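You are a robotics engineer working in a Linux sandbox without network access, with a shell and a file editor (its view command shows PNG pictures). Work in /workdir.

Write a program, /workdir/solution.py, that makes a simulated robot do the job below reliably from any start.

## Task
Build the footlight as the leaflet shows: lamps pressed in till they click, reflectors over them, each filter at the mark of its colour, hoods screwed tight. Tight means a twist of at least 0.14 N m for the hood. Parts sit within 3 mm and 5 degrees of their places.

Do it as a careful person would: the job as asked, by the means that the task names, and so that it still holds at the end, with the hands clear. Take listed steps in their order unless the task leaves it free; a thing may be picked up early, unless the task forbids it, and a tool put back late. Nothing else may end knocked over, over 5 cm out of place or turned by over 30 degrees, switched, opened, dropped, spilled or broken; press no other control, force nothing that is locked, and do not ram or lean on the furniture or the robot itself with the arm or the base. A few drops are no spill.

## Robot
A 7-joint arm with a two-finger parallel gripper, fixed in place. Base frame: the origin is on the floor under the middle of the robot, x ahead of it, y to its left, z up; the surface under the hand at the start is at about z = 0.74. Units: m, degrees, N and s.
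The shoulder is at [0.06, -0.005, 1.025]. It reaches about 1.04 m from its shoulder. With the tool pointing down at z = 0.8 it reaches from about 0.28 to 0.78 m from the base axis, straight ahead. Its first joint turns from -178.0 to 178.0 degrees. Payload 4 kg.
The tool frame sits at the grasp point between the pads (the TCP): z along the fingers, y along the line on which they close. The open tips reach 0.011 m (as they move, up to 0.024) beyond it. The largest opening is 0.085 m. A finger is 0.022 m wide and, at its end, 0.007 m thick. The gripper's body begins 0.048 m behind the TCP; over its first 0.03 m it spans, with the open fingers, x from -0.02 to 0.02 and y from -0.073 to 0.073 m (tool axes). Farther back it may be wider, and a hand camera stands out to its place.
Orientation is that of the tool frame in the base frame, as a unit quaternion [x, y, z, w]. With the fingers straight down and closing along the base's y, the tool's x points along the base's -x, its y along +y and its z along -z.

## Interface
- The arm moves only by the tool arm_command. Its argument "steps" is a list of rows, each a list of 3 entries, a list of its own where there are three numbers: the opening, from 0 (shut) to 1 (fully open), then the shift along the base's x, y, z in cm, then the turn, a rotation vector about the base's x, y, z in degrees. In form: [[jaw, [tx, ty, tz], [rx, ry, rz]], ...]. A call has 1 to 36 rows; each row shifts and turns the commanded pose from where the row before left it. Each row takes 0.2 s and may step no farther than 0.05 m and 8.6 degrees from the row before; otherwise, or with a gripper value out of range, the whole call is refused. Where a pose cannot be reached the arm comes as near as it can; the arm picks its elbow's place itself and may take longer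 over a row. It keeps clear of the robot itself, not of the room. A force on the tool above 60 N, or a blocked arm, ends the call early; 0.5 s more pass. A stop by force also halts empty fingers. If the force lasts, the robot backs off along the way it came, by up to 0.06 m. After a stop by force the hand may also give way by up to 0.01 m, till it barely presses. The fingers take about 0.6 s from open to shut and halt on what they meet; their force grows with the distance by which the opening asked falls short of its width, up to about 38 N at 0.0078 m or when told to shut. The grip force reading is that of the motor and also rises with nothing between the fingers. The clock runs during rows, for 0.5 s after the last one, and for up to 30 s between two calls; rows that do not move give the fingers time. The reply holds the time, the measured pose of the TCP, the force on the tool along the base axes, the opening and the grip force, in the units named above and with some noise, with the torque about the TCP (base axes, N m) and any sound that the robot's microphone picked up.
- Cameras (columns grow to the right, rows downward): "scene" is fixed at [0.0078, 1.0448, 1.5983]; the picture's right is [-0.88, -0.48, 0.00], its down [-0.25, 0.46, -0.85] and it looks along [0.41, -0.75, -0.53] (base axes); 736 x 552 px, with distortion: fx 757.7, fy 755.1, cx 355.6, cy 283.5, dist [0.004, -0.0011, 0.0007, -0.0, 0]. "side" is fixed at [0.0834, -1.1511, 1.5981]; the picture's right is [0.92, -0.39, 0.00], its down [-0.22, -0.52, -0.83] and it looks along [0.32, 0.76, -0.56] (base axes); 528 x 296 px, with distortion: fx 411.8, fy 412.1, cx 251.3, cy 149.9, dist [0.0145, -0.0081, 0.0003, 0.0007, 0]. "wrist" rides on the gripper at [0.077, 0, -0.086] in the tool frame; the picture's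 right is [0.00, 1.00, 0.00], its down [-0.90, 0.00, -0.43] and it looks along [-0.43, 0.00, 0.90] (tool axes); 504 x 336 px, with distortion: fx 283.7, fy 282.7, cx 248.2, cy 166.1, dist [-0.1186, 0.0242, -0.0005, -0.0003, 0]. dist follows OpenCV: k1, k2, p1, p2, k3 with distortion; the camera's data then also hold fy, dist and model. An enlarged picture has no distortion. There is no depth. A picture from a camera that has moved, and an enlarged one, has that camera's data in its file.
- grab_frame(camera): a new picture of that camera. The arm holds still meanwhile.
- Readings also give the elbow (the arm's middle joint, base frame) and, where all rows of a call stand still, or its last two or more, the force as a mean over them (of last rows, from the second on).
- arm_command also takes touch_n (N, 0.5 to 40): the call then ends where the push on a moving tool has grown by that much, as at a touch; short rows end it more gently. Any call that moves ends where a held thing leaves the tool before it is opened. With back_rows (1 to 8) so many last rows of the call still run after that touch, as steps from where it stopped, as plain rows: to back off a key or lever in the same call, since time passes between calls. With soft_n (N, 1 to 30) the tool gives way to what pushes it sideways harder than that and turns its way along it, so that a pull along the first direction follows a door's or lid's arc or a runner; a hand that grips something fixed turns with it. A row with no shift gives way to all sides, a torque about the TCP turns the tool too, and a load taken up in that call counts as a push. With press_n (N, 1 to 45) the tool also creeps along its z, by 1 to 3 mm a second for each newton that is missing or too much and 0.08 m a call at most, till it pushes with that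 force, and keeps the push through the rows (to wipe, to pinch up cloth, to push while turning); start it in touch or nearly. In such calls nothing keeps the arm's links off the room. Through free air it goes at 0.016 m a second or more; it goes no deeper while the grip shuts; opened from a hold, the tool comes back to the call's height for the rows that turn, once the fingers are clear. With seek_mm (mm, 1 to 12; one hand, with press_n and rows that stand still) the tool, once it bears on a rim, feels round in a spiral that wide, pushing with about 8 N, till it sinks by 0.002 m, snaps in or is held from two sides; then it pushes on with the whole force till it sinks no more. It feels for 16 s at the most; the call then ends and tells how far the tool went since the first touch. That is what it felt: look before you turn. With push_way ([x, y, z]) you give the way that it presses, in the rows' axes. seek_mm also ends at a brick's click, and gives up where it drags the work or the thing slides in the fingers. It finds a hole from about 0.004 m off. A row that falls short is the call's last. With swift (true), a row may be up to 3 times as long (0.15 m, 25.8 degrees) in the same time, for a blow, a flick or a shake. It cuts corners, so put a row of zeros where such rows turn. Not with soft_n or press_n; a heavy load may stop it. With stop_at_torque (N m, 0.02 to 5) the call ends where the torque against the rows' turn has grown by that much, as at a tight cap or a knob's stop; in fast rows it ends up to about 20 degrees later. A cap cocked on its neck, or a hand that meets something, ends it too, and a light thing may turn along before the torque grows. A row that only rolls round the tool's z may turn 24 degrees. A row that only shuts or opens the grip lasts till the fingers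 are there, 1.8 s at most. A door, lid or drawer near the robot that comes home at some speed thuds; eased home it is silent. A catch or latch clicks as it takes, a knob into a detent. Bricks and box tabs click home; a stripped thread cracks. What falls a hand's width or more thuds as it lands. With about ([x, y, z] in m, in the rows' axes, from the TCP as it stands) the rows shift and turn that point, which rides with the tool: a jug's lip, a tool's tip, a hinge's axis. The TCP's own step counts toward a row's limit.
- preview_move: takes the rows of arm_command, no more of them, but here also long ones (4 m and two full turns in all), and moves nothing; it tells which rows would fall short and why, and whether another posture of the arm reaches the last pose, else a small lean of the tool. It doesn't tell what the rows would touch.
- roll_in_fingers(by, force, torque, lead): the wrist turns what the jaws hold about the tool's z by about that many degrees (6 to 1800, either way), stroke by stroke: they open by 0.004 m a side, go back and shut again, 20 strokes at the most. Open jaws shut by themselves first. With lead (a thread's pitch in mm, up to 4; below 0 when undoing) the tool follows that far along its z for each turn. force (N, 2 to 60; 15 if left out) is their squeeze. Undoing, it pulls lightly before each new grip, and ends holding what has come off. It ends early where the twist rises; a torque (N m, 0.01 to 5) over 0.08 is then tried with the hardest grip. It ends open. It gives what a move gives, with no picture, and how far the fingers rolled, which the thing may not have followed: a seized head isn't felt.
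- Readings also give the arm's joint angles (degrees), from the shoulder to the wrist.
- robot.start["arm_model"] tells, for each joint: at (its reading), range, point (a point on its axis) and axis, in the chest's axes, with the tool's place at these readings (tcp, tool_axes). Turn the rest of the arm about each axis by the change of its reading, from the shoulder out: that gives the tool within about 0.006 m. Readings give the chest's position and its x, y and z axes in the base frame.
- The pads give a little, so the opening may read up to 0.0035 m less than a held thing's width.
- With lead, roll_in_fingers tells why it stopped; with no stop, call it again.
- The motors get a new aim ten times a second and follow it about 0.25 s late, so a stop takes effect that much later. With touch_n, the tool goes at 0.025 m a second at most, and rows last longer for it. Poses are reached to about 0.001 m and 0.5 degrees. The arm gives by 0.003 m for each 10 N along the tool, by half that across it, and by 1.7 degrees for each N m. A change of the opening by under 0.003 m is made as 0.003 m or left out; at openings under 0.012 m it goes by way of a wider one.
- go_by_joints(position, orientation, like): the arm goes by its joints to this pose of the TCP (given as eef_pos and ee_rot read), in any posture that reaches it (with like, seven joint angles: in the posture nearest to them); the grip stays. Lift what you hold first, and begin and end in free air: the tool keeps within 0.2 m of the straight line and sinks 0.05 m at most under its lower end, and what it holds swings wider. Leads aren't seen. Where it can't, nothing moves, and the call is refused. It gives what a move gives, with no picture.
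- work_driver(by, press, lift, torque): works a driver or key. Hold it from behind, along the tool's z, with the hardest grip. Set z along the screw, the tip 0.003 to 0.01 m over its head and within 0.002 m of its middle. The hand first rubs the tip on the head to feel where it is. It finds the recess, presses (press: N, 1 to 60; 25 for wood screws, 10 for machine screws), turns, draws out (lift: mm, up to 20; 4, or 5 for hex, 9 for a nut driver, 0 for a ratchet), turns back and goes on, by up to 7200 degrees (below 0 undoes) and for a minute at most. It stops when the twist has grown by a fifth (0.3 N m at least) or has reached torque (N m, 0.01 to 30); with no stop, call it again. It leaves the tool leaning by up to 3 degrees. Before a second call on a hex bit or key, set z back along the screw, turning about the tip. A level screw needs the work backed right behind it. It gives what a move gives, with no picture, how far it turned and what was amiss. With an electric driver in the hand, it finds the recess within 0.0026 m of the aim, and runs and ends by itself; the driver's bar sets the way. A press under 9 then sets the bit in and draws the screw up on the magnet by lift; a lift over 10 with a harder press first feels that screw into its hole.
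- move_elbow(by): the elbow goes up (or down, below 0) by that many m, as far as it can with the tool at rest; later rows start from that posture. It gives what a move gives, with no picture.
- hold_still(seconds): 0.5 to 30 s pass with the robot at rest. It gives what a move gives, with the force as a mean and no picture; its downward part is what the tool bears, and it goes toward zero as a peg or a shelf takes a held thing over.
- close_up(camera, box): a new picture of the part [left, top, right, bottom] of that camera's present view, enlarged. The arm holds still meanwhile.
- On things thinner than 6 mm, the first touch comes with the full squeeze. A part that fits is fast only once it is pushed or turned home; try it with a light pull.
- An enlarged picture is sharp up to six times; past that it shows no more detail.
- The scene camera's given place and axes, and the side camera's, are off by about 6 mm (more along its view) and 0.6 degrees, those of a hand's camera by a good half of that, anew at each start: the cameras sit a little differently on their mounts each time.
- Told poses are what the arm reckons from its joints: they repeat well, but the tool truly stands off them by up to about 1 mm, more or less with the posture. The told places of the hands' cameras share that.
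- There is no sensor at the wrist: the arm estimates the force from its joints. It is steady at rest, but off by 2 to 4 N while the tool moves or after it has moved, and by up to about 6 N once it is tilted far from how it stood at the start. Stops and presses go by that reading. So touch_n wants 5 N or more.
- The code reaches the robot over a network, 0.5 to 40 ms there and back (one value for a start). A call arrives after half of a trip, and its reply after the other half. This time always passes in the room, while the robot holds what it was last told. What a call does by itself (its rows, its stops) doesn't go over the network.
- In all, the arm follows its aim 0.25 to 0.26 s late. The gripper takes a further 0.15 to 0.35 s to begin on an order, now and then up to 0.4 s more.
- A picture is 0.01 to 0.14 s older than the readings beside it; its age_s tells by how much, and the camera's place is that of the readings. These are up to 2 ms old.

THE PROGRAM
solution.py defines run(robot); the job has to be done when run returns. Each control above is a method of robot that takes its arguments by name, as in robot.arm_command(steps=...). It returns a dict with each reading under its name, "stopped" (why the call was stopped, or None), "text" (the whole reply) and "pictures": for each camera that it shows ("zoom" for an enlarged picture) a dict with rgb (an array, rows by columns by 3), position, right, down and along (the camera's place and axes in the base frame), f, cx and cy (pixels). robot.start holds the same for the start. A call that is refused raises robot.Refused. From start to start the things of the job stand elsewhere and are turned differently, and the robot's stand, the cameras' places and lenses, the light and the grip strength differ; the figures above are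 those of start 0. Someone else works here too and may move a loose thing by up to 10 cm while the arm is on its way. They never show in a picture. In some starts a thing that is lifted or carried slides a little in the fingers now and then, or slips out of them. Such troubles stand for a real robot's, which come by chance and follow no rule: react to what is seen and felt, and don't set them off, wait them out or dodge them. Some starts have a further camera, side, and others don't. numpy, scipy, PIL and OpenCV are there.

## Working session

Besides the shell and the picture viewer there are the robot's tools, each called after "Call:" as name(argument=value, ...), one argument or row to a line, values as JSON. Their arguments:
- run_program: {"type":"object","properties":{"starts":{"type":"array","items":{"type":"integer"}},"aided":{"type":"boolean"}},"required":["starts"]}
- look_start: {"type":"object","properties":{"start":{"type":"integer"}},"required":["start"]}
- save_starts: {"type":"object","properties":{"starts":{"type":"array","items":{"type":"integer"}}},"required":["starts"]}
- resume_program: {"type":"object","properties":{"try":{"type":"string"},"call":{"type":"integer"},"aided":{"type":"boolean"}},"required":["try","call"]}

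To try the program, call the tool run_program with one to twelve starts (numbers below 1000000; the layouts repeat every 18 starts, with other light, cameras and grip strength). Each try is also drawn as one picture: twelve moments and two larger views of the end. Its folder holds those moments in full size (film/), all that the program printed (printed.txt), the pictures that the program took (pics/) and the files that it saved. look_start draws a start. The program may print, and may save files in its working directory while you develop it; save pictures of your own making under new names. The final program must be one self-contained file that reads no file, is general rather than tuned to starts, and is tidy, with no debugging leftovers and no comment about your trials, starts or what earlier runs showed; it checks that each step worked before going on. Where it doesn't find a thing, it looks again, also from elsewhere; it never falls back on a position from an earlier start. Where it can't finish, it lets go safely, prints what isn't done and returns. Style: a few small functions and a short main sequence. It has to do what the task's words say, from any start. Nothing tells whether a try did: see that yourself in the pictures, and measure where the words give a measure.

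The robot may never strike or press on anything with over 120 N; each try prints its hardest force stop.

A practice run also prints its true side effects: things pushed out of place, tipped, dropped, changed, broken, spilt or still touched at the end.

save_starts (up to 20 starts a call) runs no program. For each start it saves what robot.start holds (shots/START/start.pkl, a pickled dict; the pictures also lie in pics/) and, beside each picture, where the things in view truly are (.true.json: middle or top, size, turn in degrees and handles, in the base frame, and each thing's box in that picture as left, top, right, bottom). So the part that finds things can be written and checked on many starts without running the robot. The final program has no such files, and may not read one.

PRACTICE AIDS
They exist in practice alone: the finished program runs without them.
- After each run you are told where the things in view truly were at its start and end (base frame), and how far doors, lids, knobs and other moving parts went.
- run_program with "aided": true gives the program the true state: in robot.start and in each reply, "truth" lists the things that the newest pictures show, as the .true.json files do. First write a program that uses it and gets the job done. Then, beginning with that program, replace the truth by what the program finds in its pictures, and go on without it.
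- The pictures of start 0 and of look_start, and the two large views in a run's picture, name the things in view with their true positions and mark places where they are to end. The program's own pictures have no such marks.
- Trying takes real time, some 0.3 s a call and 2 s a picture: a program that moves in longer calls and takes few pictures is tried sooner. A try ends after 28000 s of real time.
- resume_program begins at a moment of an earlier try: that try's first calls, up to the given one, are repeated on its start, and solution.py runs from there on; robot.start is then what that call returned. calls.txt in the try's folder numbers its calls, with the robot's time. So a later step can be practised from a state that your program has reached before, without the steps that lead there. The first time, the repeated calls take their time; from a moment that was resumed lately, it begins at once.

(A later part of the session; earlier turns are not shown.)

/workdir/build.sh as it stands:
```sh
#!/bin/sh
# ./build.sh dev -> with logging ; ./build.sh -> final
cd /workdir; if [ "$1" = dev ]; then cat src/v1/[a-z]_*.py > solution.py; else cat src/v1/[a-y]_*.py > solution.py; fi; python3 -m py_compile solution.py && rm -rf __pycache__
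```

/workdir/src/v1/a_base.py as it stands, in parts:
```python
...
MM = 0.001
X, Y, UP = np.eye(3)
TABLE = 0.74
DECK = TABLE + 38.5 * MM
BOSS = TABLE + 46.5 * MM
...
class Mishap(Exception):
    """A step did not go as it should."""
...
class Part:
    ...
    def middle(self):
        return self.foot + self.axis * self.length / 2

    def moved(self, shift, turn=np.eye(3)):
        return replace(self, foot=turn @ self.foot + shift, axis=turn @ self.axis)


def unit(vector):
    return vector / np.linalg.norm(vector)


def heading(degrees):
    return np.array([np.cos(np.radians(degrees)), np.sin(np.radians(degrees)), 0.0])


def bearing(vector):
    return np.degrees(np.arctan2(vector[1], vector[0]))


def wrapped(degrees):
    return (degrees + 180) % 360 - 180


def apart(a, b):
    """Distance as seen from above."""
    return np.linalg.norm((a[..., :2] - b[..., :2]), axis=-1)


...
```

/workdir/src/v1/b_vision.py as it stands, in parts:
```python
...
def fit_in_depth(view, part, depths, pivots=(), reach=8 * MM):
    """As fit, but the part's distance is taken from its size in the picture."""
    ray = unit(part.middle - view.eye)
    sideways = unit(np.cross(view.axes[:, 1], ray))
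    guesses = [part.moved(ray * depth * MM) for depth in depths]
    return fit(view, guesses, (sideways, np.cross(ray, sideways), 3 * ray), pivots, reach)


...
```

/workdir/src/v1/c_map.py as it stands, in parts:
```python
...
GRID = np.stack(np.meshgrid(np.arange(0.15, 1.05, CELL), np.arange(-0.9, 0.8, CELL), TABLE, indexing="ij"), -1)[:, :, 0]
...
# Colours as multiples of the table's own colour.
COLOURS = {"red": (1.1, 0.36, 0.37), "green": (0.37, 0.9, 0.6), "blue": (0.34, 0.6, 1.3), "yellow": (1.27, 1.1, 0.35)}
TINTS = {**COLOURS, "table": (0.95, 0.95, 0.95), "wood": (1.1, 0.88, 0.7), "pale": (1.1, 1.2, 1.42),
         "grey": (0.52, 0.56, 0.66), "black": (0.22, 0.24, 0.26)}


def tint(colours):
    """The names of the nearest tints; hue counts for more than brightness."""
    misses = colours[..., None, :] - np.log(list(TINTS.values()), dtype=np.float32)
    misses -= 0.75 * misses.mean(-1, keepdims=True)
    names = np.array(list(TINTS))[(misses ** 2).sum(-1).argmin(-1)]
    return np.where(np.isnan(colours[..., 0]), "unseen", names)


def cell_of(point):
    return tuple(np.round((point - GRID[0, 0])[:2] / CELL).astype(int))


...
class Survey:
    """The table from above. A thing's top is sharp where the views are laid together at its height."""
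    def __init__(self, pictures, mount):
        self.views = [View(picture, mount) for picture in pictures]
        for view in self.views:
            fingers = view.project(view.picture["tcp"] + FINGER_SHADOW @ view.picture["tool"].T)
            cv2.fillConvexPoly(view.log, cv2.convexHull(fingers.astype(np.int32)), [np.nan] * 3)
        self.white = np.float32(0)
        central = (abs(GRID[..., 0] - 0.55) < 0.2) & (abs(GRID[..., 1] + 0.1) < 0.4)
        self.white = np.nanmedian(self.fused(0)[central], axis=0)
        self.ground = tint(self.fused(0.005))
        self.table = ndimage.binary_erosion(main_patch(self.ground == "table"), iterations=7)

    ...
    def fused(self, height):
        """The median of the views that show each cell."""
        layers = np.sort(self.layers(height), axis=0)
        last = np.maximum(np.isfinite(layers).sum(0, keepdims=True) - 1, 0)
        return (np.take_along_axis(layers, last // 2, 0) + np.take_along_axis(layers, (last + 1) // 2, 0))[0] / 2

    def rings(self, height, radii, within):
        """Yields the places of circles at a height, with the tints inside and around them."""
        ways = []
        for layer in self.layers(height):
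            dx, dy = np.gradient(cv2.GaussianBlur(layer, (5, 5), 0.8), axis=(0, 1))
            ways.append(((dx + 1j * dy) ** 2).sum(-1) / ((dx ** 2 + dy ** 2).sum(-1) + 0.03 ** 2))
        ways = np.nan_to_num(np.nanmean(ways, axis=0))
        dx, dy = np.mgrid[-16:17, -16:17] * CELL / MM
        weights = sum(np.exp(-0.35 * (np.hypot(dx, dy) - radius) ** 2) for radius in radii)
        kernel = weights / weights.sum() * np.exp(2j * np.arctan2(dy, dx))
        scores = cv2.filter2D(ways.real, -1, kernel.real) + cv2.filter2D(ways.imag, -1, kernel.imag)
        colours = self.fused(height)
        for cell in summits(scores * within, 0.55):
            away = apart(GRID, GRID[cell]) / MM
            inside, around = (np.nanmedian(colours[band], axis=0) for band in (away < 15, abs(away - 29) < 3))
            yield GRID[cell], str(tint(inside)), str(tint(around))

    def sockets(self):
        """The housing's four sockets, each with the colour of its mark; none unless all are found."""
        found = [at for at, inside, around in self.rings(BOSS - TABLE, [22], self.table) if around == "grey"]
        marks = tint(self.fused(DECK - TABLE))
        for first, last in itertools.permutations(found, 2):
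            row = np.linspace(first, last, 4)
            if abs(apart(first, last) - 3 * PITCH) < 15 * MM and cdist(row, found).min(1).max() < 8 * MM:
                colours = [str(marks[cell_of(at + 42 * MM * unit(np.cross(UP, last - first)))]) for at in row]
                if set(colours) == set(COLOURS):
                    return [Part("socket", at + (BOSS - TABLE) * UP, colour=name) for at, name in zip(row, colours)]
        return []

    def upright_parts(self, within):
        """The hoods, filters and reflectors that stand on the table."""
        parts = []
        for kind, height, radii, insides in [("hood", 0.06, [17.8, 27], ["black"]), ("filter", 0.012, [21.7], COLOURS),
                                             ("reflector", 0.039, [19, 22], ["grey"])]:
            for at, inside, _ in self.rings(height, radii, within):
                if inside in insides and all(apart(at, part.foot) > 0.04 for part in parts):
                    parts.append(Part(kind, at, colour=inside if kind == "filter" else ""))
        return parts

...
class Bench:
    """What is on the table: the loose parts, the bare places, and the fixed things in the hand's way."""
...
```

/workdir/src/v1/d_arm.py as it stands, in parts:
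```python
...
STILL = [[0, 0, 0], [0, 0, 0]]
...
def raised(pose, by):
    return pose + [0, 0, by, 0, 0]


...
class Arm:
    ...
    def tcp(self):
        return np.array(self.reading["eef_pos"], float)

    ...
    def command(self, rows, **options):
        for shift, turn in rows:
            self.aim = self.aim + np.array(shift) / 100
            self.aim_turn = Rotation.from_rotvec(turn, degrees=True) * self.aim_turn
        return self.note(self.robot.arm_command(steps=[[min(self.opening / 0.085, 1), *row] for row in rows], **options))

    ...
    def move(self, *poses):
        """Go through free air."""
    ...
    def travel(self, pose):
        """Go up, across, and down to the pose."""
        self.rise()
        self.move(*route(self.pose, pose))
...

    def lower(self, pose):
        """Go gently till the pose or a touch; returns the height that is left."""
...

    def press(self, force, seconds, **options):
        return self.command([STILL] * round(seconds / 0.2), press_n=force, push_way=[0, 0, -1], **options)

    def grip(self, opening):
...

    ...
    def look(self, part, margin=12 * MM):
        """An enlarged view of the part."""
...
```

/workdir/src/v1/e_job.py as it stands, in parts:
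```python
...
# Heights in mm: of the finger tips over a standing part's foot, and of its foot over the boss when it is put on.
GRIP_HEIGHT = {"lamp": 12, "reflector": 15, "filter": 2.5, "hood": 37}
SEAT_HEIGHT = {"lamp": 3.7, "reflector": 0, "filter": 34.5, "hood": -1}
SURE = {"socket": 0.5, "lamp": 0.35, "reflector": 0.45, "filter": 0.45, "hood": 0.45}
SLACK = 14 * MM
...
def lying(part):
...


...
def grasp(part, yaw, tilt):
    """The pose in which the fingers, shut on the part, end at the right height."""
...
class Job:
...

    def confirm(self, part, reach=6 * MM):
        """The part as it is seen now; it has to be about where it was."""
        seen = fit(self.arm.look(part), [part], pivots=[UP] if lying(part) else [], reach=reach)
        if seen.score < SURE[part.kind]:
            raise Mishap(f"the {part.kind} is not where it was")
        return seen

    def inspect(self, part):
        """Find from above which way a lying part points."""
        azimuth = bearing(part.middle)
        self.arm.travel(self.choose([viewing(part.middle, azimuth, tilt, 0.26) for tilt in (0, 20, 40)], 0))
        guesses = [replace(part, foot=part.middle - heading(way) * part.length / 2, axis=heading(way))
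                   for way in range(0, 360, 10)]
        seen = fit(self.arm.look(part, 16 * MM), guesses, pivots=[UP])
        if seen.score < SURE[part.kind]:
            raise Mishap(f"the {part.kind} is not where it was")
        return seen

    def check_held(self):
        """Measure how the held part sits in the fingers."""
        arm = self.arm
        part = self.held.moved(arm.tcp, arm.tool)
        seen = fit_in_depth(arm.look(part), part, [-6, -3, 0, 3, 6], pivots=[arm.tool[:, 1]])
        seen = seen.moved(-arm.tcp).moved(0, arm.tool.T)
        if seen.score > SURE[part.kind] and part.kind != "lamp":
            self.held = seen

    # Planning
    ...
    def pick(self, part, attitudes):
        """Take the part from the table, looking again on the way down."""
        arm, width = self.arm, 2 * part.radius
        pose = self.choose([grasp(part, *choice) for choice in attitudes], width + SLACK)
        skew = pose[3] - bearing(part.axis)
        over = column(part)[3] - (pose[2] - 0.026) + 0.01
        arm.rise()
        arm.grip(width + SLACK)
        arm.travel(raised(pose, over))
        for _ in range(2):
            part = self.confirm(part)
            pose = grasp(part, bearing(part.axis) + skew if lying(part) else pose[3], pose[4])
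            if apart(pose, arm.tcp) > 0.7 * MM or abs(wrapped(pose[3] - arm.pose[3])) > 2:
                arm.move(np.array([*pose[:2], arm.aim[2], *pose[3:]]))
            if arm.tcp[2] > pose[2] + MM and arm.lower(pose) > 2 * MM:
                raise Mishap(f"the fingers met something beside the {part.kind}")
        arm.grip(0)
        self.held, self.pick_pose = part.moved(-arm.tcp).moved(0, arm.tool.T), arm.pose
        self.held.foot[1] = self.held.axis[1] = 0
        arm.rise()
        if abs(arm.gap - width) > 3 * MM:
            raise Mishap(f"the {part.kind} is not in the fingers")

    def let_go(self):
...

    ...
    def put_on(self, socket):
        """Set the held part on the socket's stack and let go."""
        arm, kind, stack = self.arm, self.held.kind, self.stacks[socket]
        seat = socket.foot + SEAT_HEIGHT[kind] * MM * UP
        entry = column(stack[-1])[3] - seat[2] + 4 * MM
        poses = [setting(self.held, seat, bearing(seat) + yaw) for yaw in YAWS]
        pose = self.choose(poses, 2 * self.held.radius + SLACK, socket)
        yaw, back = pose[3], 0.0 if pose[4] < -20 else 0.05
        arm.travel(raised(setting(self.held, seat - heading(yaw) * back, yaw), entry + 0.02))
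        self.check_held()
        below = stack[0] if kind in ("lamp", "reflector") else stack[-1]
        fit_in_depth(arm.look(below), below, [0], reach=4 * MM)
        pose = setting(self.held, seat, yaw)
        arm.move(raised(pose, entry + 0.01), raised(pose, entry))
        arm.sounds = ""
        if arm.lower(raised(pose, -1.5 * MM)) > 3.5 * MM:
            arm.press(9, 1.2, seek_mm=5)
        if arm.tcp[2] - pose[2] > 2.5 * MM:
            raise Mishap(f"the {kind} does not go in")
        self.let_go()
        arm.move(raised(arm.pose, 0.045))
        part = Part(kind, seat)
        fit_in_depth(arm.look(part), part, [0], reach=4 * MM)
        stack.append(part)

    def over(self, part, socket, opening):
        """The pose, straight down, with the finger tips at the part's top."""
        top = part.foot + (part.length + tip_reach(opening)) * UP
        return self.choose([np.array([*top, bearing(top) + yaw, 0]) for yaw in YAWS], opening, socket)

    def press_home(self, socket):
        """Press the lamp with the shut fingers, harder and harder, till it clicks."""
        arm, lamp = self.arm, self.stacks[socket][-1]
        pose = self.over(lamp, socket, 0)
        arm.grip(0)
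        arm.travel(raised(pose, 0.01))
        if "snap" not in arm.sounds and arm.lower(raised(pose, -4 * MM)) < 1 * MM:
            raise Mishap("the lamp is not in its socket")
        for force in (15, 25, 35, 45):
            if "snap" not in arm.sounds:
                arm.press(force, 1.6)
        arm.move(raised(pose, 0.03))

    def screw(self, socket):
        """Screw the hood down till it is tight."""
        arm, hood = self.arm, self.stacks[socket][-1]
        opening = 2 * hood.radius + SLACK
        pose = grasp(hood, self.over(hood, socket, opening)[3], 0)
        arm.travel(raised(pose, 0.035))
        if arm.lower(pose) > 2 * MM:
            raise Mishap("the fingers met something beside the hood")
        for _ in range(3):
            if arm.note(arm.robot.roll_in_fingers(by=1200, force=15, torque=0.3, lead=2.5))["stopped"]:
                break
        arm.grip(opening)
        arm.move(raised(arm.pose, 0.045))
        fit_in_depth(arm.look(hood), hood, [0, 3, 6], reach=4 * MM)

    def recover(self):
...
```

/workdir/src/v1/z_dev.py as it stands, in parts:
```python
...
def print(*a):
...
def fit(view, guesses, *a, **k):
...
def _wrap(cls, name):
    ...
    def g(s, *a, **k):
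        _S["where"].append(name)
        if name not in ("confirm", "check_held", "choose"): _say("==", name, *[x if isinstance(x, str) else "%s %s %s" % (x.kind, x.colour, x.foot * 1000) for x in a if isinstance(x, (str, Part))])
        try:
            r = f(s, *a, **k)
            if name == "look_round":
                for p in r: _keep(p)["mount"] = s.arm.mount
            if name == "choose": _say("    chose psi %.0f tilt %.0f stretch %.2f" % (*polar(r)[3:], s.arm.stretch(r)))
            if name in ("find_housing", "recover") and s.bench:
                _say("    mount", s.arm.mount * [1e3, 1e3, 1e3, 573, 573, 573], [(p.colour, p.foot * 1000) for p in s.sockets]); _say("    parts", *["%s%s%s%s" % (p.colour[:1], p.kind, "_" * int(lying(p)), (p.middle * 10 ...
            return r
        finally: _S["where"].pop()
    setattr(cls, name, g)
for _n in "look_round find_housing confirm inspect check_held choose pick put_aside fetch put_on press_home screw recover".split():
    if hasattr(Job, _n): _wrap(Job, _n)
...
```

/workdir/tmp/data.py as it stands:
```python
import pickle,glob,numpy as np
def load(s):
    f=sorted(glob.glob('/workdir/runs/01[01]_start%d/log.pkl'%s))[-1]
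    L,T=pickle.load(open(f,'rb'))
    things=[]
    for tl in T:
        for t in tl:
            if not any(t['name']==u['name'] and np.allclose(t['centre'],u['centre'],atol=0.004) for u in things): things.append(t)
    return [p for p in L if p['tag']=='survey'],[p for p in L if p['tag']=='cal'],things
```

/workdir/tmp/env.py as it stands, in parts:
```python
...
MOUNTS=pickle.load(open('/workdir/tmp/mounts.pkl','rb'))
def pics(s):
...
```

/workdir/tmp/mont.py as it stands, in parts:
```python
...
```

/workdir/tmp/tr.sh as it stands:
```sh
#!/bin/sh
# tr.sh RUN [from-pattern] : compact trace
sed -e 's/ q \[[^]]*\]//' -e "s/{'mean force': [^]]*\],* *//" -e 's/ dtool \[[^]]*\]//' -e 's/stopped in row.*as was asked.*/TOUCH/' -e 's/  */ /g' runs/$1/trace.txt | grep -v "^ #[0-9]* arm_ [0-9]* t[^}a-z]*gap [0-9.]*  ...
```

```bash
cd /workdir; tmp/tr.sh 016_start37 260| awk '/fetch filter/{p=1} p{print}' | grep -v "^== \(look_round\|recover\|inspect\|pick\)\|go_b\|mount\|confirm" | head -90; tmp/tr.sh 016_start36 | grep -A1 -B1 "filter 0\.[0-9]* .*8[0-9][0-9]\.[0-9]*\]" | grep -v "^--\|^==\|chose" | tail -16
```

```text
== fetch filter yellow
 chose psi -15 tilt 15 stretch 0.65
 #572 arm_ 6 {'touch_n': 6} t696 [ 727.4 -273.5 766. ] F [-0.4 1.8 0.8] gap 57.6 
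== put_on socket yellow [ 602.3 -368.3 786.5]
 chose psi 0 tilt 15 stretch 0.59
 fit[167] put_on/check_held filter 0.64 [ 559.8 -342.3 849.7] d [0.6 0. 0.4] turn 1.1
 fit[168] put_on reflector 0.99 [ 602.3 -368.2 785.5] d [-0. 0.1 -1. ] turn 0.0
 #583 arm_ 3 {'touch_n': 6} t707 [ 600.9 -367.5 847.8] F [0.3 2.8 4.2] gap 43.6 
 fit[169] put_on filter 0.77 [ 603. -368.6 822.9] d [ 0.7 -0.3 1.9] turn 0.0
== fetch filter blue
 chose psi 0 tilt 30 stretch 0.54
 #594 arm_ 6 {'touch_n': 6} t719 [ 748.6 -104.3 766.8] F [0.6 1.9 0. ] gap 57.2 
== put_on socket blue [ 602.6 -282. 786.5]
 chose psi 0 tilt 30 stretch 0.46
 fit[172] put_on/check_held filter 0.80 [ 556.7 -260. 851.1] d [-0.2 0.4 0.8] turn 0.5
 fit[173] put_on reflector 0.95 [ 603.2 -281.3 786. ] d [ 0.5 0.6 -0.5] turn 0.0
 #604 arm_ 3 {'touch_n': 6} t729 [ 598.7 -280.1 849.1] F [-0.2 2.4 2.9] gap 43.6 
 fit[174] put_on filter 0.87 [ 603.1 -282.1 822.8] d [ 0.5 -0.1 1.8] turn 0.0
== fetch filter green
 chose psi -15 tilt 30 stretch 0.62
 #615 arm_ 6 {'touch_n': 6} t740 [ 730.8 -378.2 765.9] F [1.7 2.7 0.3] gap 57.2 
== put_on socket green [ 602.5 -196.3 786.5]
 chose psi 0 tilt 30 stretch 0.43
 fit[177] put_on/check_held filter 0.80 [ 554.3 -181.1 850.9] d [ 0.3 -0.1 1.5] turn 0.8
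 fit[178] put_on reflector 0.95 [ 603.1 -196.1 785.8] d [ 0.6 0.1 -0.7] turn 0.0
 #625 arm_ 3 {'touch_n': 6} t750 [ 597.8 -194.2 848.2] F [0.5 2.2 1.7] gap 43.6 TOUCH
 #626 arm_ 6 {'press_n': 9, 'seek_mm': 5} t757 [ 595.4 -194.5 847.7] F [1.7 2.2 0.7] gap 43.6 stopped in row 6: it sank and bears again, or is held from two sides; the commanded pose is now the measured one 'the tool went since the first touch': [-0.0027, 0.00
 fit[179] put_on filter 0.90 [ 602.4 -196.9 822. ] d [-0.1 -0.6 1. ] turn 0.0
== fetch filter red
 chose psi 30 tilt 0 stretch 0.68
 #637 arm_ 7 {'touch_n': 6} t768 [ 704.4 -200.4 763.6] F [ 0.5 1.6 -0.2] gap 57.2 
== put_on socket red [ 603.1 -109.9 786.5]
 chose psi 0 tilt 0 stretch 0.57
 fit[182] put_on/check_held filter 0.63 [ 553.9 -101.1 849.4] d [-0.6 0.1 -0. ] turn 0.6
 fit[183] put_on reflector 0.93 [ 602.2 -109.8 786.4] d [-0.9 0.1 -0.1] turn 0.0
 #648 arm_ 3 {'touch_n': 6} t778 [ 604.3 -110.2 846.9] F [0.6 2.7 0.5] gap 43.2 TOUCH
 #649 arm_ 6 {'press_n': 9, 'seek_mm': 5} t786 [ 602. -110.8 847. ] F [1.1 0.8 1.5] gap 43.2 stopped in row 6: it sank and bears again, or is held from two sides; the commanded pose is now the measured one 'the tool went since the first touch': [-0.0026, -0.00
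 fit[184] put_on filter 0.76 [ 603.4 -110.8 822.9] d [ 0.3 -0.9 1.9] turn 0.0
== fetch hood yellow
 chose psi 0 tilt 0 stretch 0.54
 #660 arm_ 9 {'touch_n': 6} t799 [ 415.3 -394. 795.5] F [0.3 1.7 1.2] gap 70.0 
== put_on socket yellow [ 602.3 -368.3 786.5]
 chose psi 0 tilt 0 stretch 0.67
 fit[187] put_on/check_held hood 0.87 [ 560.6 -342.4 864.1] d [ 0.4 -0.1 0.3] turn 0.3
 fit[188] put_on filter 0.89 [ 602.1 -368.5 822.6] d [-0.2 -0.2 1.6] turn 0.0
 #670 arm_ 12 {'touch_n': 6} t810 [ 603.5 -367.9 842.4] F [ 1.7 2.5 -1.5] gap 56.0 TOUCH
 fit[189] put_on hood 0.85 [ 602.9 -367.7 785.3] d [ 0.6 0.6 -0.2] turn 0.0
== screw socket yellow [ 602.3 -368.3 786.5]
 chose psi 0 tilt 0 stretch 0.67
 #678 arm_ 8 {'touch_n': 6} t819 [ 602.1 -368. 841.4] F [-0.5 0.8 0.3] gap 70.0 
 #679 roll 0 {'by': 1200, 'force': 15, 'torque': 0.3, 'lead': 2.5} t882 [ 603. -367.6 838.2] F [-0.2 2.1 0.9] gap 70.0 'fingers rolled': 900.0, 'strokes': 6}
 #680 roll 0 {'by': 1200, 'force': 15, 'torque': 0.3, 'lead': 2.5} t918 [ 602.8 -367.5 838.2] F [0.5 1. 0.1] gap 70.4 the twist at the wrist rose to the torque asked for 'fingers rolled': 181.0, 'strokes': 4}
 fit[190] screw hood 0.80 [ 603.2 -367.7 779. ] d [ 1.9 -0.2 -3.8] turn 0.0
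== fetch hood blue
 chose psi 0 tilt 0 stretch 0.63
 #690 arm_ 9 {'touch_n': 6} t928 [ 402.4 -529.9 795.5] F [1. 1.6 1.7] gap 70.4 
== put_on socket blue [ 602.6 -282. 786.5]
 chose psi -15 tilt -0 stretch 0.62
 fit[193] put_on/check_held hood 0.92 [ 565.1 -249.5 864. ] d [ 0.9 -0. 0.5] turn 0.4
 fit[194] put_on filter 0.87 [ 602.7 -281.3 820.7] d [ 0.1 0.6 -0.3] turn 0.0
 #699 arm_ 12 {'touch_n': 6} t939 [ 603. -281.5 842.2] F [2. 4.1 0.7] gap 56.0 TOUCH
 fit[195] put_on hood 0.86 [ 603.4 -281.8 785.7] d [0.8 0.2 0.2] turn 0.0
== screw socket blue [ 602.6 -282. 786.5]
 chose psi 0 tilt 0 stretch 0.63
 #707 arm_ 7 {'touch_n': 6} t947 [ 602.9 -282.5 841.6] F [0.5 2. 0.4] gap 70.0 
 #708 roll 0 {'by': 1200, 'force': 15, 'torque': 0.3, 'lead': 2.5} t1010 [ 603.2 -281.4 838.3] F [-0.8 1.4 -1.4] gap 70.0 'fingers rolled': 910.0, 'strokes': 6}
 #709 roll 0 {'by': 1200, 'force': 15, 'torque': 0.3, 'lead': 2.5} t1037 [ 603.6 -281.1 838.9] F [-0.3 2.6 1. ] gap 70.0 the twist at the wrist rose to the torque asked for 'fingers rolled': 143.0, 'strokes': 3}
 fit[196] screw hood 0.76 [ 602.4 -282.2 779.6] d [-1.4 -0.8 -3.2] turn 0.0
== fetch hood green
 chose psi 30 tilt 30 stretch 0.65
 #720 arm_ 8 {'touch_n': 6} t1050 [ 683. -465.3 798.5] F [-0.2 2.1 0.6] gap 70.0 
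== put_on socket green [ 602.5 -196.3 786.5]
 chose psi -30 tilt 30 stretch 0.45
 fit[199] put_on/check_held hood 0.84 [ 570. -159.1 863.6] d [ 0.5 0. -0.3] turn 0.8
 fit[200] put_on filter 0.83 [ 601.5 -196. 823.7] d [-1. 0.2 2.7] turn 0.0
 #729 arm_ 12 {'touch_n': 6} t1062 [ 600.7 -193. 846.9] F [1.2 4.9 2.1] gap 54.7 TOUCH
 #730 arm_ 6 {'press_n': 9, 'seek_mm': 5} t1069 [ 600.7 -193. 846.8] F [0.9 3.7 0.1] gap 54.7 stopped in row 6: it sank and bears again, or is held from two sides; the commanded pose is now the measured one 'the tool went since the first touch': [-0.0001, 0.00
 fit[201] put_on hood 0.90 [ 604.4 -195.7 786.2] d [1.9 0.6 0.7] turn 0.0
== screw socket green [ 602.5 -196.3 786.5]
 chose psi 0 tilt 0 stretch 0.60
 #738 arm_ 7 {'touch_n': 6} t1078 [ 603. -195.6 841.5] F [-1.3 1.8 -0.2] gap 69.1 
 #739 roll 0 {'by': 1200, 'force': 15, 'torque': 0.3, 'lead': 2.5} t1141 [ 603. -195.5 838.6] F [-0.9 -0.1 0.9] gap 70.0 'fingers rolled': 910.0, 'strokes': 6}
 #740 roll 0 {'by': 1200, 'force': 15, 'torque': 0.3, 'lead': 2.5} t1168 [ 603.3 -195.5 837.8] F [0.9 2.2 0.5] gap 70.0 the twist at the wrist rose to the torque asked for 'fingers rolled': 143.0, 'strokes': 3}
 fit[202] screw hood 0.74 [ 602. -196.6 779.9] d [-1.7 -1. -2.9] turn 0.0
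== fetch hood red
 chose psi 0 tilt 45 stretch 0.63
 #751 arm_ 8 {'touch_n': 6} t1182 [ 624.5 -636.3 797.9] F [-0.4 2.6 1.8] gap 70.0 
 #754 arm_ 1 {'touch_n': 6} t1183 [ 625.2 -637. 798.1] F [0. 2.9 1.1] gap 70.0 
== put_on socket red [ 603.1 -109.9 786.5]
 chose psi -30 tilt 45 stretch 0.38
 fit[88] put_on/check_held filter 0.65 [ 348.1 -157.5 849.4] d [-0.5 0.2 -0.1] turn 0.2
 fit[89] put_on reflector 0.95 [ 393.4 -177.4 785.3] d [-0.9 0.3 -1.2] turn 0.0
 fit[104] put_on/check_held filter 0.66 [ 347.8 -156.5 849.1] d [-0.6 0.6 -0.1] turn 1.9
 fit[105] put_on reflector 0.93 [ 393.4 -176.9 785.2] d [-0.9 0.8 -1.3] turn 0.0
 #429 arm_ 6 {'press_n': 9, 'seek_mm': 5} t526 [ 393. -176.8 845. ] F [ 4. -3.3 5.7] gap 44.0 'the tool went since the first touch': [-0.0018, 0.0014, -0.0035]}
 fit[106] put_on filter 0.77 [ 393.9 -177. 821.6] d [-0.5 0.7 0.6] turn 0.0
 fit[109] put_on/check_held filter 0.80 [429.6 -48.4 849.2] d [-0. 0.9 0. ] turn 0.1
 fit[110] put_on reflector 0.95 [430.4 -99.6 786.2] d [ 0. -0.4 -0.3] turn 0.0
 fit[114] put_on/check_held filter 0.68 [416.4 -19.7 851.1] d [ 0.6 -0.1 1. ] turn 0.2
 fit[115] put_on reflector 0.97 [465.1 -21. 785.7] d [-0.6 0.1 -0.8] turn 0.0
```

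```bash
cd /workdir; cat tmp/env.py; cat > tmp/lg.py <<'E'
import pickle, cv2, numpy as np
def log(run):
    L=pickle.load(open(f'/workdir/runs/{run}/log.pkl','rb'))
    for q in L: q['rgb']=cv2.imdecode(q['jpg'],1)
    return L
E
cat > tmp/s1.py <<'E'
import sys; sys.path.insert(0,'tmp')
from env import *; from lg import log
L=log('016_start37')
for k in range(4):
    S=Survey(L[12*k:12*k+12],np.zeros(6))
    print(k,[(str((at[:2]*1000).astype(int)),i,a) for at,i,a in S.rings(BOSS-TABLE,[22],S.table)])
    marks=tint(S.fused(DECK-TABLE)); F=S.fused(DECK-TABLE)
    for y in (-.368,-.282,-.196,-.11): c=cell_of(np.array([.603-.042,y,0])); print('  ',marks[c],np.exp(F[c]).round(2),end='')
    print()
    if k==0: cv2.imwrite('tmp/o.png',np.clip(np.nan_to_num(np.exp(F+S.white)-20),0,255).astype(np.uint8)[::-1,::-1,::-1])
E
python3 tmp/s1.py 2>&1 | grep -v Warn
```

```text
import sys,glob,time; sys.path[:0]=['/workdir/tmp']
from data import *
from mont import mont
exec(''.join(open(f).read() for f in sorted(glob.glob('/workdir/src/v1/[a-y]_*.py'))))
warnings.simplefilter('ignore')
np.set_printoptions(precision=3,suppress=True,linewidth=170)
MOUNTS=pickle.load(open('/workdir/tmp/mounts.pkl','rb'))
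def pics(s):
    S,C,T=load(s)
    for p in S: p['tcp'],p['tool']=p['p'],p['R']
    return S,T
PAL=dict(red=(0,0,255),green=(0,200,0),blue=(255,0,0),yellow=(0,255,255),table=(120,160,185),wood=(0,110,230),pale=(255,255,255),grey=(110,110,110),black=(20,20,20),unseen=(90,0,90))
def paint(names):
    im=np.zeros(names.shape+(3,),np.uint8)
    for k,c in PAL.items(): im[names==k]=c
    return im
0 [('[ 604 -107]', 'pale', 'grey'), ('[ 606 -365]', 'pale', 'grey'), ('[ 604 -193]', 'pale', 'grey'), ('[ 604 -277]', 'pale', 'grey'), ('[ 640 -653]', 'black', 'table'), ('[638  12]', 'grey', 'table'), ('[ 416 -395]', 'black', 'grey'), ('[ 692 -467]', 'black', 'grey'), ('[ 402 -531]', 'grey', 'grey'), ('[828  52]', 'grey', 'table'), ('[722   2]', 'grey', 'table'), ('[662 110]', 'grey', 'table')]
   wood [1.38 1.27 0.65]   blue [0.5  0.73 1.52]   green [0.5  1.04 0.75]   red [1.22 0.53 0.58]
1 [('[ 604 -193]', 'pale', 'grey'), ('[ 604 -277]', 'pale', 'grey'), ('[ 604 -363]', 'pale', 'grey'), ('[ 604 -107]', 'pale', 'grey'), ('[ 694 -463]', 'black', 'grey'), ('[ 638 -651]', 'black', 'grey'), ('[ 400 -531]', 'black', 'grey'), ('[ 416 -393]', 'black', 'grey'), ('[720   4]', 'grey', 'table'), ('[638  10]', 'grey', 'table'), ('[826  54]', 'grey', 'table'), ('[662 108]', 'grey', 'table')]
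   wood [1.39 1.25 0.64]   blue [0.47 0.73 1.52]   green [0.5  1.03 0.77]   red [1.19 0.51 0.56]
2 [('[ 606 -365]', 'pale', 'grey'), ('[ 606 -107]', 'pale', 'grey'), ('[ 606 -191]', 'pale', 'grey'), ('[ 604 -277]', 'pale', 'grey'), ('[ 416 -395]', 'black', 'grey'), ('[ 694 -467]', 'black', 'grey'), ('[ 638 -653]', 'black', 'grey'), ('[ 400 -533]', 'black', 'grey'), ('[828  52]', 'grey', 'table'), ('[638  12]', 'grey', 'table'), ('[722   4]', 'grey', 'table'), ('[662 110]', 'grey', 'table')]
   wood [1.4  1.32 0.71]   blue [0.51 0.75 1.5 ]   green [0.5  1.03 0.75]   red [1.18 0.52 0.59]
3 [('[ 604 -193]', 'pale', 'grey'), ('[ 604 -279]', 'pale', 'grey'), ('[ 604 -105]', 'pale', 'grey'), ('[ 604 -365]', 'pale', 'grey'), ('[ 402 -531]', 'black', 'grey'), ('[662 110]', 'grey', 'table'), ('[ 640 -649]', 'black', 'grey'), ('[ 698 -465]', 'black', 'grey'), ('[826  54]', 'grey', 'table'), ('[722   4]', 'grey', 'table'), ('[640  10]', 'grey', 'table'), ('[ 414 -401]', 'black', 'grey')]
   wood [1.36 1.24 0.61]   blue [0.47 0.73 1.52]   green [0.5  1.02 0.75]   red [1.17 0.51 0.57]
```

```bash
cd /workdir
python3 - <<'E'
p='src/v1/c_map.py'; s=open(p).read()
s=s.replace('''"yellow": (1.27, 1.1, 0.35)}
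TINTS = {**COLOURS, "table": (0.95, 0.95, 0.95), "wood": (1.1, 0.88, 0.7), "pale": (1.1, 1.2, 1.42),
         "grey": (0.52, 0.56, 0.66), "black": (0.22, 0.24, 0.26)}


def tint(colours):
    """The names of the nearest tints; hue counts for more than brightness."""
    misses = colours[..., None, :] - np.log(list(TINTS.values()), dtype=np.float32)
    misses -= 0.75 * misses.mean(-1, keepdims=True)
    names = np.array(list(TINTS))[(misses ** 2).sum(-1).argmin(-1)]''','''"yellow": (1.3, 1.15, 0.42)}
TINTS = {**COLOURS, "table": (0.95, 0.95, 0.95), "pale": (1.1, 1.2, 1.42), "grey": (0.52, 0.56, 0.66),
         "black": (0.22, 0.24, 0.26)}
WOOD = (1.1, 0.88, 0.7)


def tint(colours, tints=TINTS):
    """The names of the nearest tints; hue counts for more than brightness."""
    misses = colours[..., None, :] - np.log(list(tints.values()), dtype=np.float32)
    misses -= 0.75 * misses.mean(-1, keepdims=True)
    names = np.array(list(tints))[(misses ** 2).sum(-1).argmin(-1)]''')
s=s.replace("self.ground = tint(self.fused(0.005))","self.ground = tint(self.fused(0.005), {**TINTS, \"wood\": WOOD})")
s=s.replace('''        """Yields the places of circles at a height, with the tints inside and around them."""''','''        """Yields the places of circles at a height, with the tints inside them."""''')
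s=s.replace('''            away = apart(GRID, GRID[cell]) / MM
            inside, around = (np.nanmedian(colours[band], axis=0) for band in (away < 15, abs(away - 29) < 3))
            yield GRID[cell], str(tint(inside)), str(tint(around))''','''            yield GRID[cell], str(tint(np.nanmedian(colours[apart(GRID, GRID[cell]) < 15 * MM], axis=0)))''')
s=s.replace('''[at for at, inside, around in self.rings(BOSS - TABLE, [22], self.table) if around == "grey"]''','''[at for at, _ in self.rings(BOSS - TABLE, [22], self.table)]''')
s=s.replace("for at, inside, _ in self.rings(height, radii, within):","for at, inside in self.rings(height, radii, within):")
open(p,'w').write(s)

p='src/v1/d_arm.py'; s=open(p).read()
s=s.replace('''    def press(self, force, seconds, **options):
        return self.command([STILL] * round(seconds / 0.2), press_n=force, push_way=[0, 0, -1], **options)
''','''    def press(self, force, shifts, **options):
        """Push down, a little towards the base since the loaded arm gives outwards."""
        way = unit(-UP - 0.15 * heading(bearing(self.tcp)))
        rows = [[(100 * shift).tolist(), [0, 0, 0]] for shift in shifts]
        return self.command(rows, press_n=force, push_way=way.tolist(), **options)
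''')
open(p,'w').write(s)

p='src/v1/e_job.py'; s=open(p).read()
s=s.replace('"filter": 2.5, "hood": 37}','"filter": 3, "hood": 37}').replace('"filter": 34.5','"filter": 35.2')
s=s.replace('''    def confirm(self, part, reach=6 * MM):
        """The part as it is seen now; it has to be about where it was."""
        seen = fit(self.arm.look(part), [part], pivots=[UP] if lying(part) else [], reach=reach)
        if seen.score < SURE[part.kind]:
''','''    def confirm(self, part, leniency=0.0):
        """The part as it is seen now; it has to be about where it was."""
        seen = fit(self.arm.look(part), [part], pivots=[UP] if lying(part) else [], reach=6 * MM)
        if seen.score < SURE[part.kind] - leniency:
''')
s=s.replace("seen = fit(self.arm.look(part, 16 * MM), guesses, pivots=[UP])","seen = fit(self.arm.look(part, 26 * MM), guesses, pivots=[UP], reach=16 * MM)")
s=s.replace('''        for _ in range(2):
            part = self.confirm(part)
''','''        for leniency in (0, 0.15):
            part = self.confirm(part, leniency)
''')
s=s.replace('''        if seen.score > SURE[part.kind] and part.kind != "lamp":
            self.held = seen
''','''        slid = np.linalg.norm(seen.foot - self.held.foot) > 1.2 * MM
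        if seen.score > SURE[part.kind] and (slid or part.kind != "lamp"):
            self.held = seen
''')
a=s.index('        if arm.lower(raised(pose, -1.5 * MM)) > 3.5 * MM:'); b=s.index('    def over(self')
s=s[:a]+'''        arm.lower(raised(pose, -1.5 * MM))
        if kind != "filter":
            if arm.tcp[2] - pose[2] > 2.5 * MM:
                arm.press(9, np.zeros((6, 3)), seek_mm=5)
            if arm.tcp[2] - pose[2] > 2.5 * MM:
                raise Mishap(f"the {kind} does not go in")
        self.let_go()
        arm.move(raised(arm.pose, 0.045))
        part = Part(kind, seat)
        if not self.seated(part):
            self.straighten(part, socket)
            if not self.seated(part):
                print("not seated")
        stack.append(part)

    def seated(self, part):
        """Whether the part is seen upright in its place."""
        seen = fit_in_depth(self.arm.look(part), part, [-4, 0, 4], pivots=[X, Y], reach=4 * MM)
        leaning = seen.axis[2] < np.cos(np.radians(12 if part.kind == "lamp" else 4))
        return seen.score > SURE[part.kind] and np.linalg.norm(seen.middle - part.middle) < 2.5 * MM and not leaning

    def straighten(self, part, socket):
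        """Centre a part that sits askew by shutting the fingers on it from two sides."""
        arm, opening = self.arm, 2 * part.radius + SLACK
        yaw = self.over(part, socket, opening)[3]
        for turn in (0, 90 if wrapped(yaw - bearing(part.foot)) < 0 else -90):
            pose = raised(grasp(part, yaw + turn, 0), -6 * MM * (part.kind == "filter"))
            arm.travel(raised(pose, 0.045))
            arm.lower(pose)
            arm.grip(2 * part.radius - 2 * MM)
            arm.grip(opening)
        arm.move(raised(pose, 0.045))

'''+s[b:]
a=s.index('        for force in (15, 25, 35, 45):'); b=s.index('    def screw(self')
s=s[:a]+'''        circle = np.diff([0 * UP, *map(heading, range(0, 360, 60)), 0 * UP], axis=0)
        for force, rocking in [(15, 0), (25, 0), (35, 0), (45, 0), (45, 1.5), (30, 2.5), (45, 2.5)]:
            if "snap" not in arm.sounds:
                drift = (arm.tcp - pose[:3] - 0.1 * MM * np.array(arm.reading["force"])) * [1, 1, 0]
                arm.press(force, [-drift, *circle * rocking * MM])
        arm.move(raised(pose, 0.03))
        if "snap" not in arm.sounds:
            print("no snap")

'''+s[b:]
s=s.replace("        fit_in_depth(arm.look(hood), hood, [0, 3, 6], reach=4 * MM)\n","""        if not self.seated(hood.moved(-5.7 * MM * UP)):
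            print("hood not down")
""")
open(p,'w').write(s)
p='src/v1/z_dev.py'; s=open(p).read()
s=s.replace("press_home screw recover","press_home screw recover seated straighten").replace('("confirm", "check_held", "choose")','("confirm", "check_held", "choose", "seated")')
open(p,'w').write(s)
E
cat tmp/m4.py
```

```text
from env import *
for s in map(int,sys.argv[1:]):
    S,T=pics(s); t=time.time(); h=[t for t in T if 'housing' in t['name']][0]
    so=[Part('socket',np.array(h['centre'])+heading(h['yaw'])*k) for k in (-.128,.128)]
    b=Bench(Survey(S,MOUNTS[s]),so); bad=[]
    for p in b.parts:
        d=[np.linalg.norm(p.middle[:2]-t['centre'][:2]) for t in T]; k=np.argmin(d)
        if not(d[k]<.008 and (p.colour+' '+p.kind).strip()==T[k]['name']): bad.append('%s(%.2f,%.2f)'%(p.kind,*p.middle[:2]))
    print(s,'%.1fs'%(time.time()-t),''.join(p.kind[0] for p in b.parts),bad[:5],len(b.fixed))
```

```bash
cd /workdir; cat > tmp/m4.py <<'E'
from env import *
from lg import log
for s in range(18,36):
    S,T=pics(s); t=time.time()
    so=Survey(S,np.zeros(6)).sockets()
    if not so: print(s,'NO SOCKETS'); continue
    b=Bench(Survey(S,MOUNTS[s]),so); bad=[]
    for p in b.parts:
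        d=[np.linalg.norm(p.middle[:2]-t['centre'][:2]) for t in T]; k=np.argmin(d)
        if not(d[k]<.008 and (p.colour+' '+p.kind).strip()==T[k]['name']): bad.append('%s(%.2f,%.2f)'%(p.kind,*p.middle[:2]))
    print(s,''.join(p.colour[0] for p in so),''.join(p.kind[0] for p in b.parts),bad[:5])
L=log('016_start37')
for k in range(4): print([p.colour for p in Survey(L[12*k:12*k+12],np.zeros(6)).sockets()])
E
python3 tmp/m4.py; ./build.sh dev
```

```text
18 NO SOCKETS
19 ybgr hhhhffffrrrrlll ['hood(0.63,-0.64)']
20 NO SOCKETS
21 ybgr hhhhffffrrrrllll ['hood(0.67,-0.50)']
22 NO SOCKETS
23 NO SOCKETS
24 ybgr hhhhffffrrrrllll ['hood(0.61,-0.66)']
25 ybgr hhhhffffrrrrllll ['hood(0.69,-0.47)']
26 ybgr hhhhffffrrrrll ['hood(0.68,-0.59)']
27 ybgr hhhhffffrrrrllll ['hood(0.56,-0.56)']
28 NO SOCKETS
29 ybgr hhhhffffrrrrlll ['hood(0.69,-0.65)']
30 NO SOCKETS
31 ybgr hhhhffffrrrrllll ['hood(0.69,-0.16)']
32 NO SOCKETS
33 NO SOCKETS
34 ybgr hhhhffffrrrrllll ['hood(0.69,-0.52)']
35 ybgr hhhhffffrrrrll ['hood(0.75,-0.60)']
['yellow', 'blue', 'green', 'red']
['yellow', 'blue', 'green', 'red']
['yellow', 'blue', 'green', 'red']
['yellow', 'blue', 'green', 'red']
```

```bash
cd /workdir; cat > tmp/s2.py <<'E'
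from env import *
for s in (18,20,22,23,28):
    S,T=pics(s); V=Survey(S,np.zeros(6)); h=[t for t in T if 'housing' in t['name']][0]
    R=list(V.rings(BOSS-TABLE,[22],V.table)); F=V.fused(DECK-TABLE); M=tint(F)
    c=np.array(h['centre']); print(s,[(str(((at-c)[:2]*1000).astype(int)),i) for at,i in R if apart(at,c)<.2], 'table', V.table.mean().round(2))
    for k in (-1.5,-.5,.5,1.5):
        for sd in (1,-1):
            q=cell_of(c+heading(h['yaw'])*k*.086+sd*.042*heading(h['yaw']+90))
            if M[q] not in('grey','black'): print('  ',M[q],np.exp(F[q]).round(2),end='')
    print()
E
python3 tmp/s2.py
```

```text
18 [('[ 52 117]', 'pale'), ('[14 39]', 'pale')] table 0.58
   red [1.17 0.49 0.55]   green [0.47 1.01 0.72]   unseen [nan nan nan]   unseen [nan nan nan]
20 [('[  63 -112]', 'pale'), ('[-20  35]', 'pale'), ('[ 23 -36]', 'pale')] table 0.57
   unseen [nan nan nan]   green [0.49 0.94 0.7 ]   blue [0.48 0.71 1.43]   yellow [1.3  1.26 0.66]
22 [('[-42   3]', 'pale'), ('[131  -4]', 'pale'), ('[45  0]', 'pale'), ('[ -10 -130]', 'black')] table 0.58
   unseen [nan nan nan]   red [1.06 0.48 0.54]   green [0.5  1.02 0.74]   blue [0.48 0.73 1.45]   yellow [1.28 1.27 0.68]
23 [('[128 -27]', 'pale'), ('[ 44 -11]', 'pale')] table 0.58
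   unseen [nan nan nan]   unseen [nan nan nan]   unseen [nan nan nan]   green [0.49 1.02 0.73]   blue [0.47 0.72 1.48]   yellow [1.27 1.28 0.68]
28 [('[136  -9]', 'pale'), ('[-39   0]', 'pale'), ('[48 -5]', 'pale'), ('[   0 -197]', 'black')] table 0.62
   red [1.2  0.54 0.6 ]   green [0.51 0.98 0.77]   blue [0.5  0.75 1.52]   unseen [nan nan nan]   unseen [nan nan nan]
```

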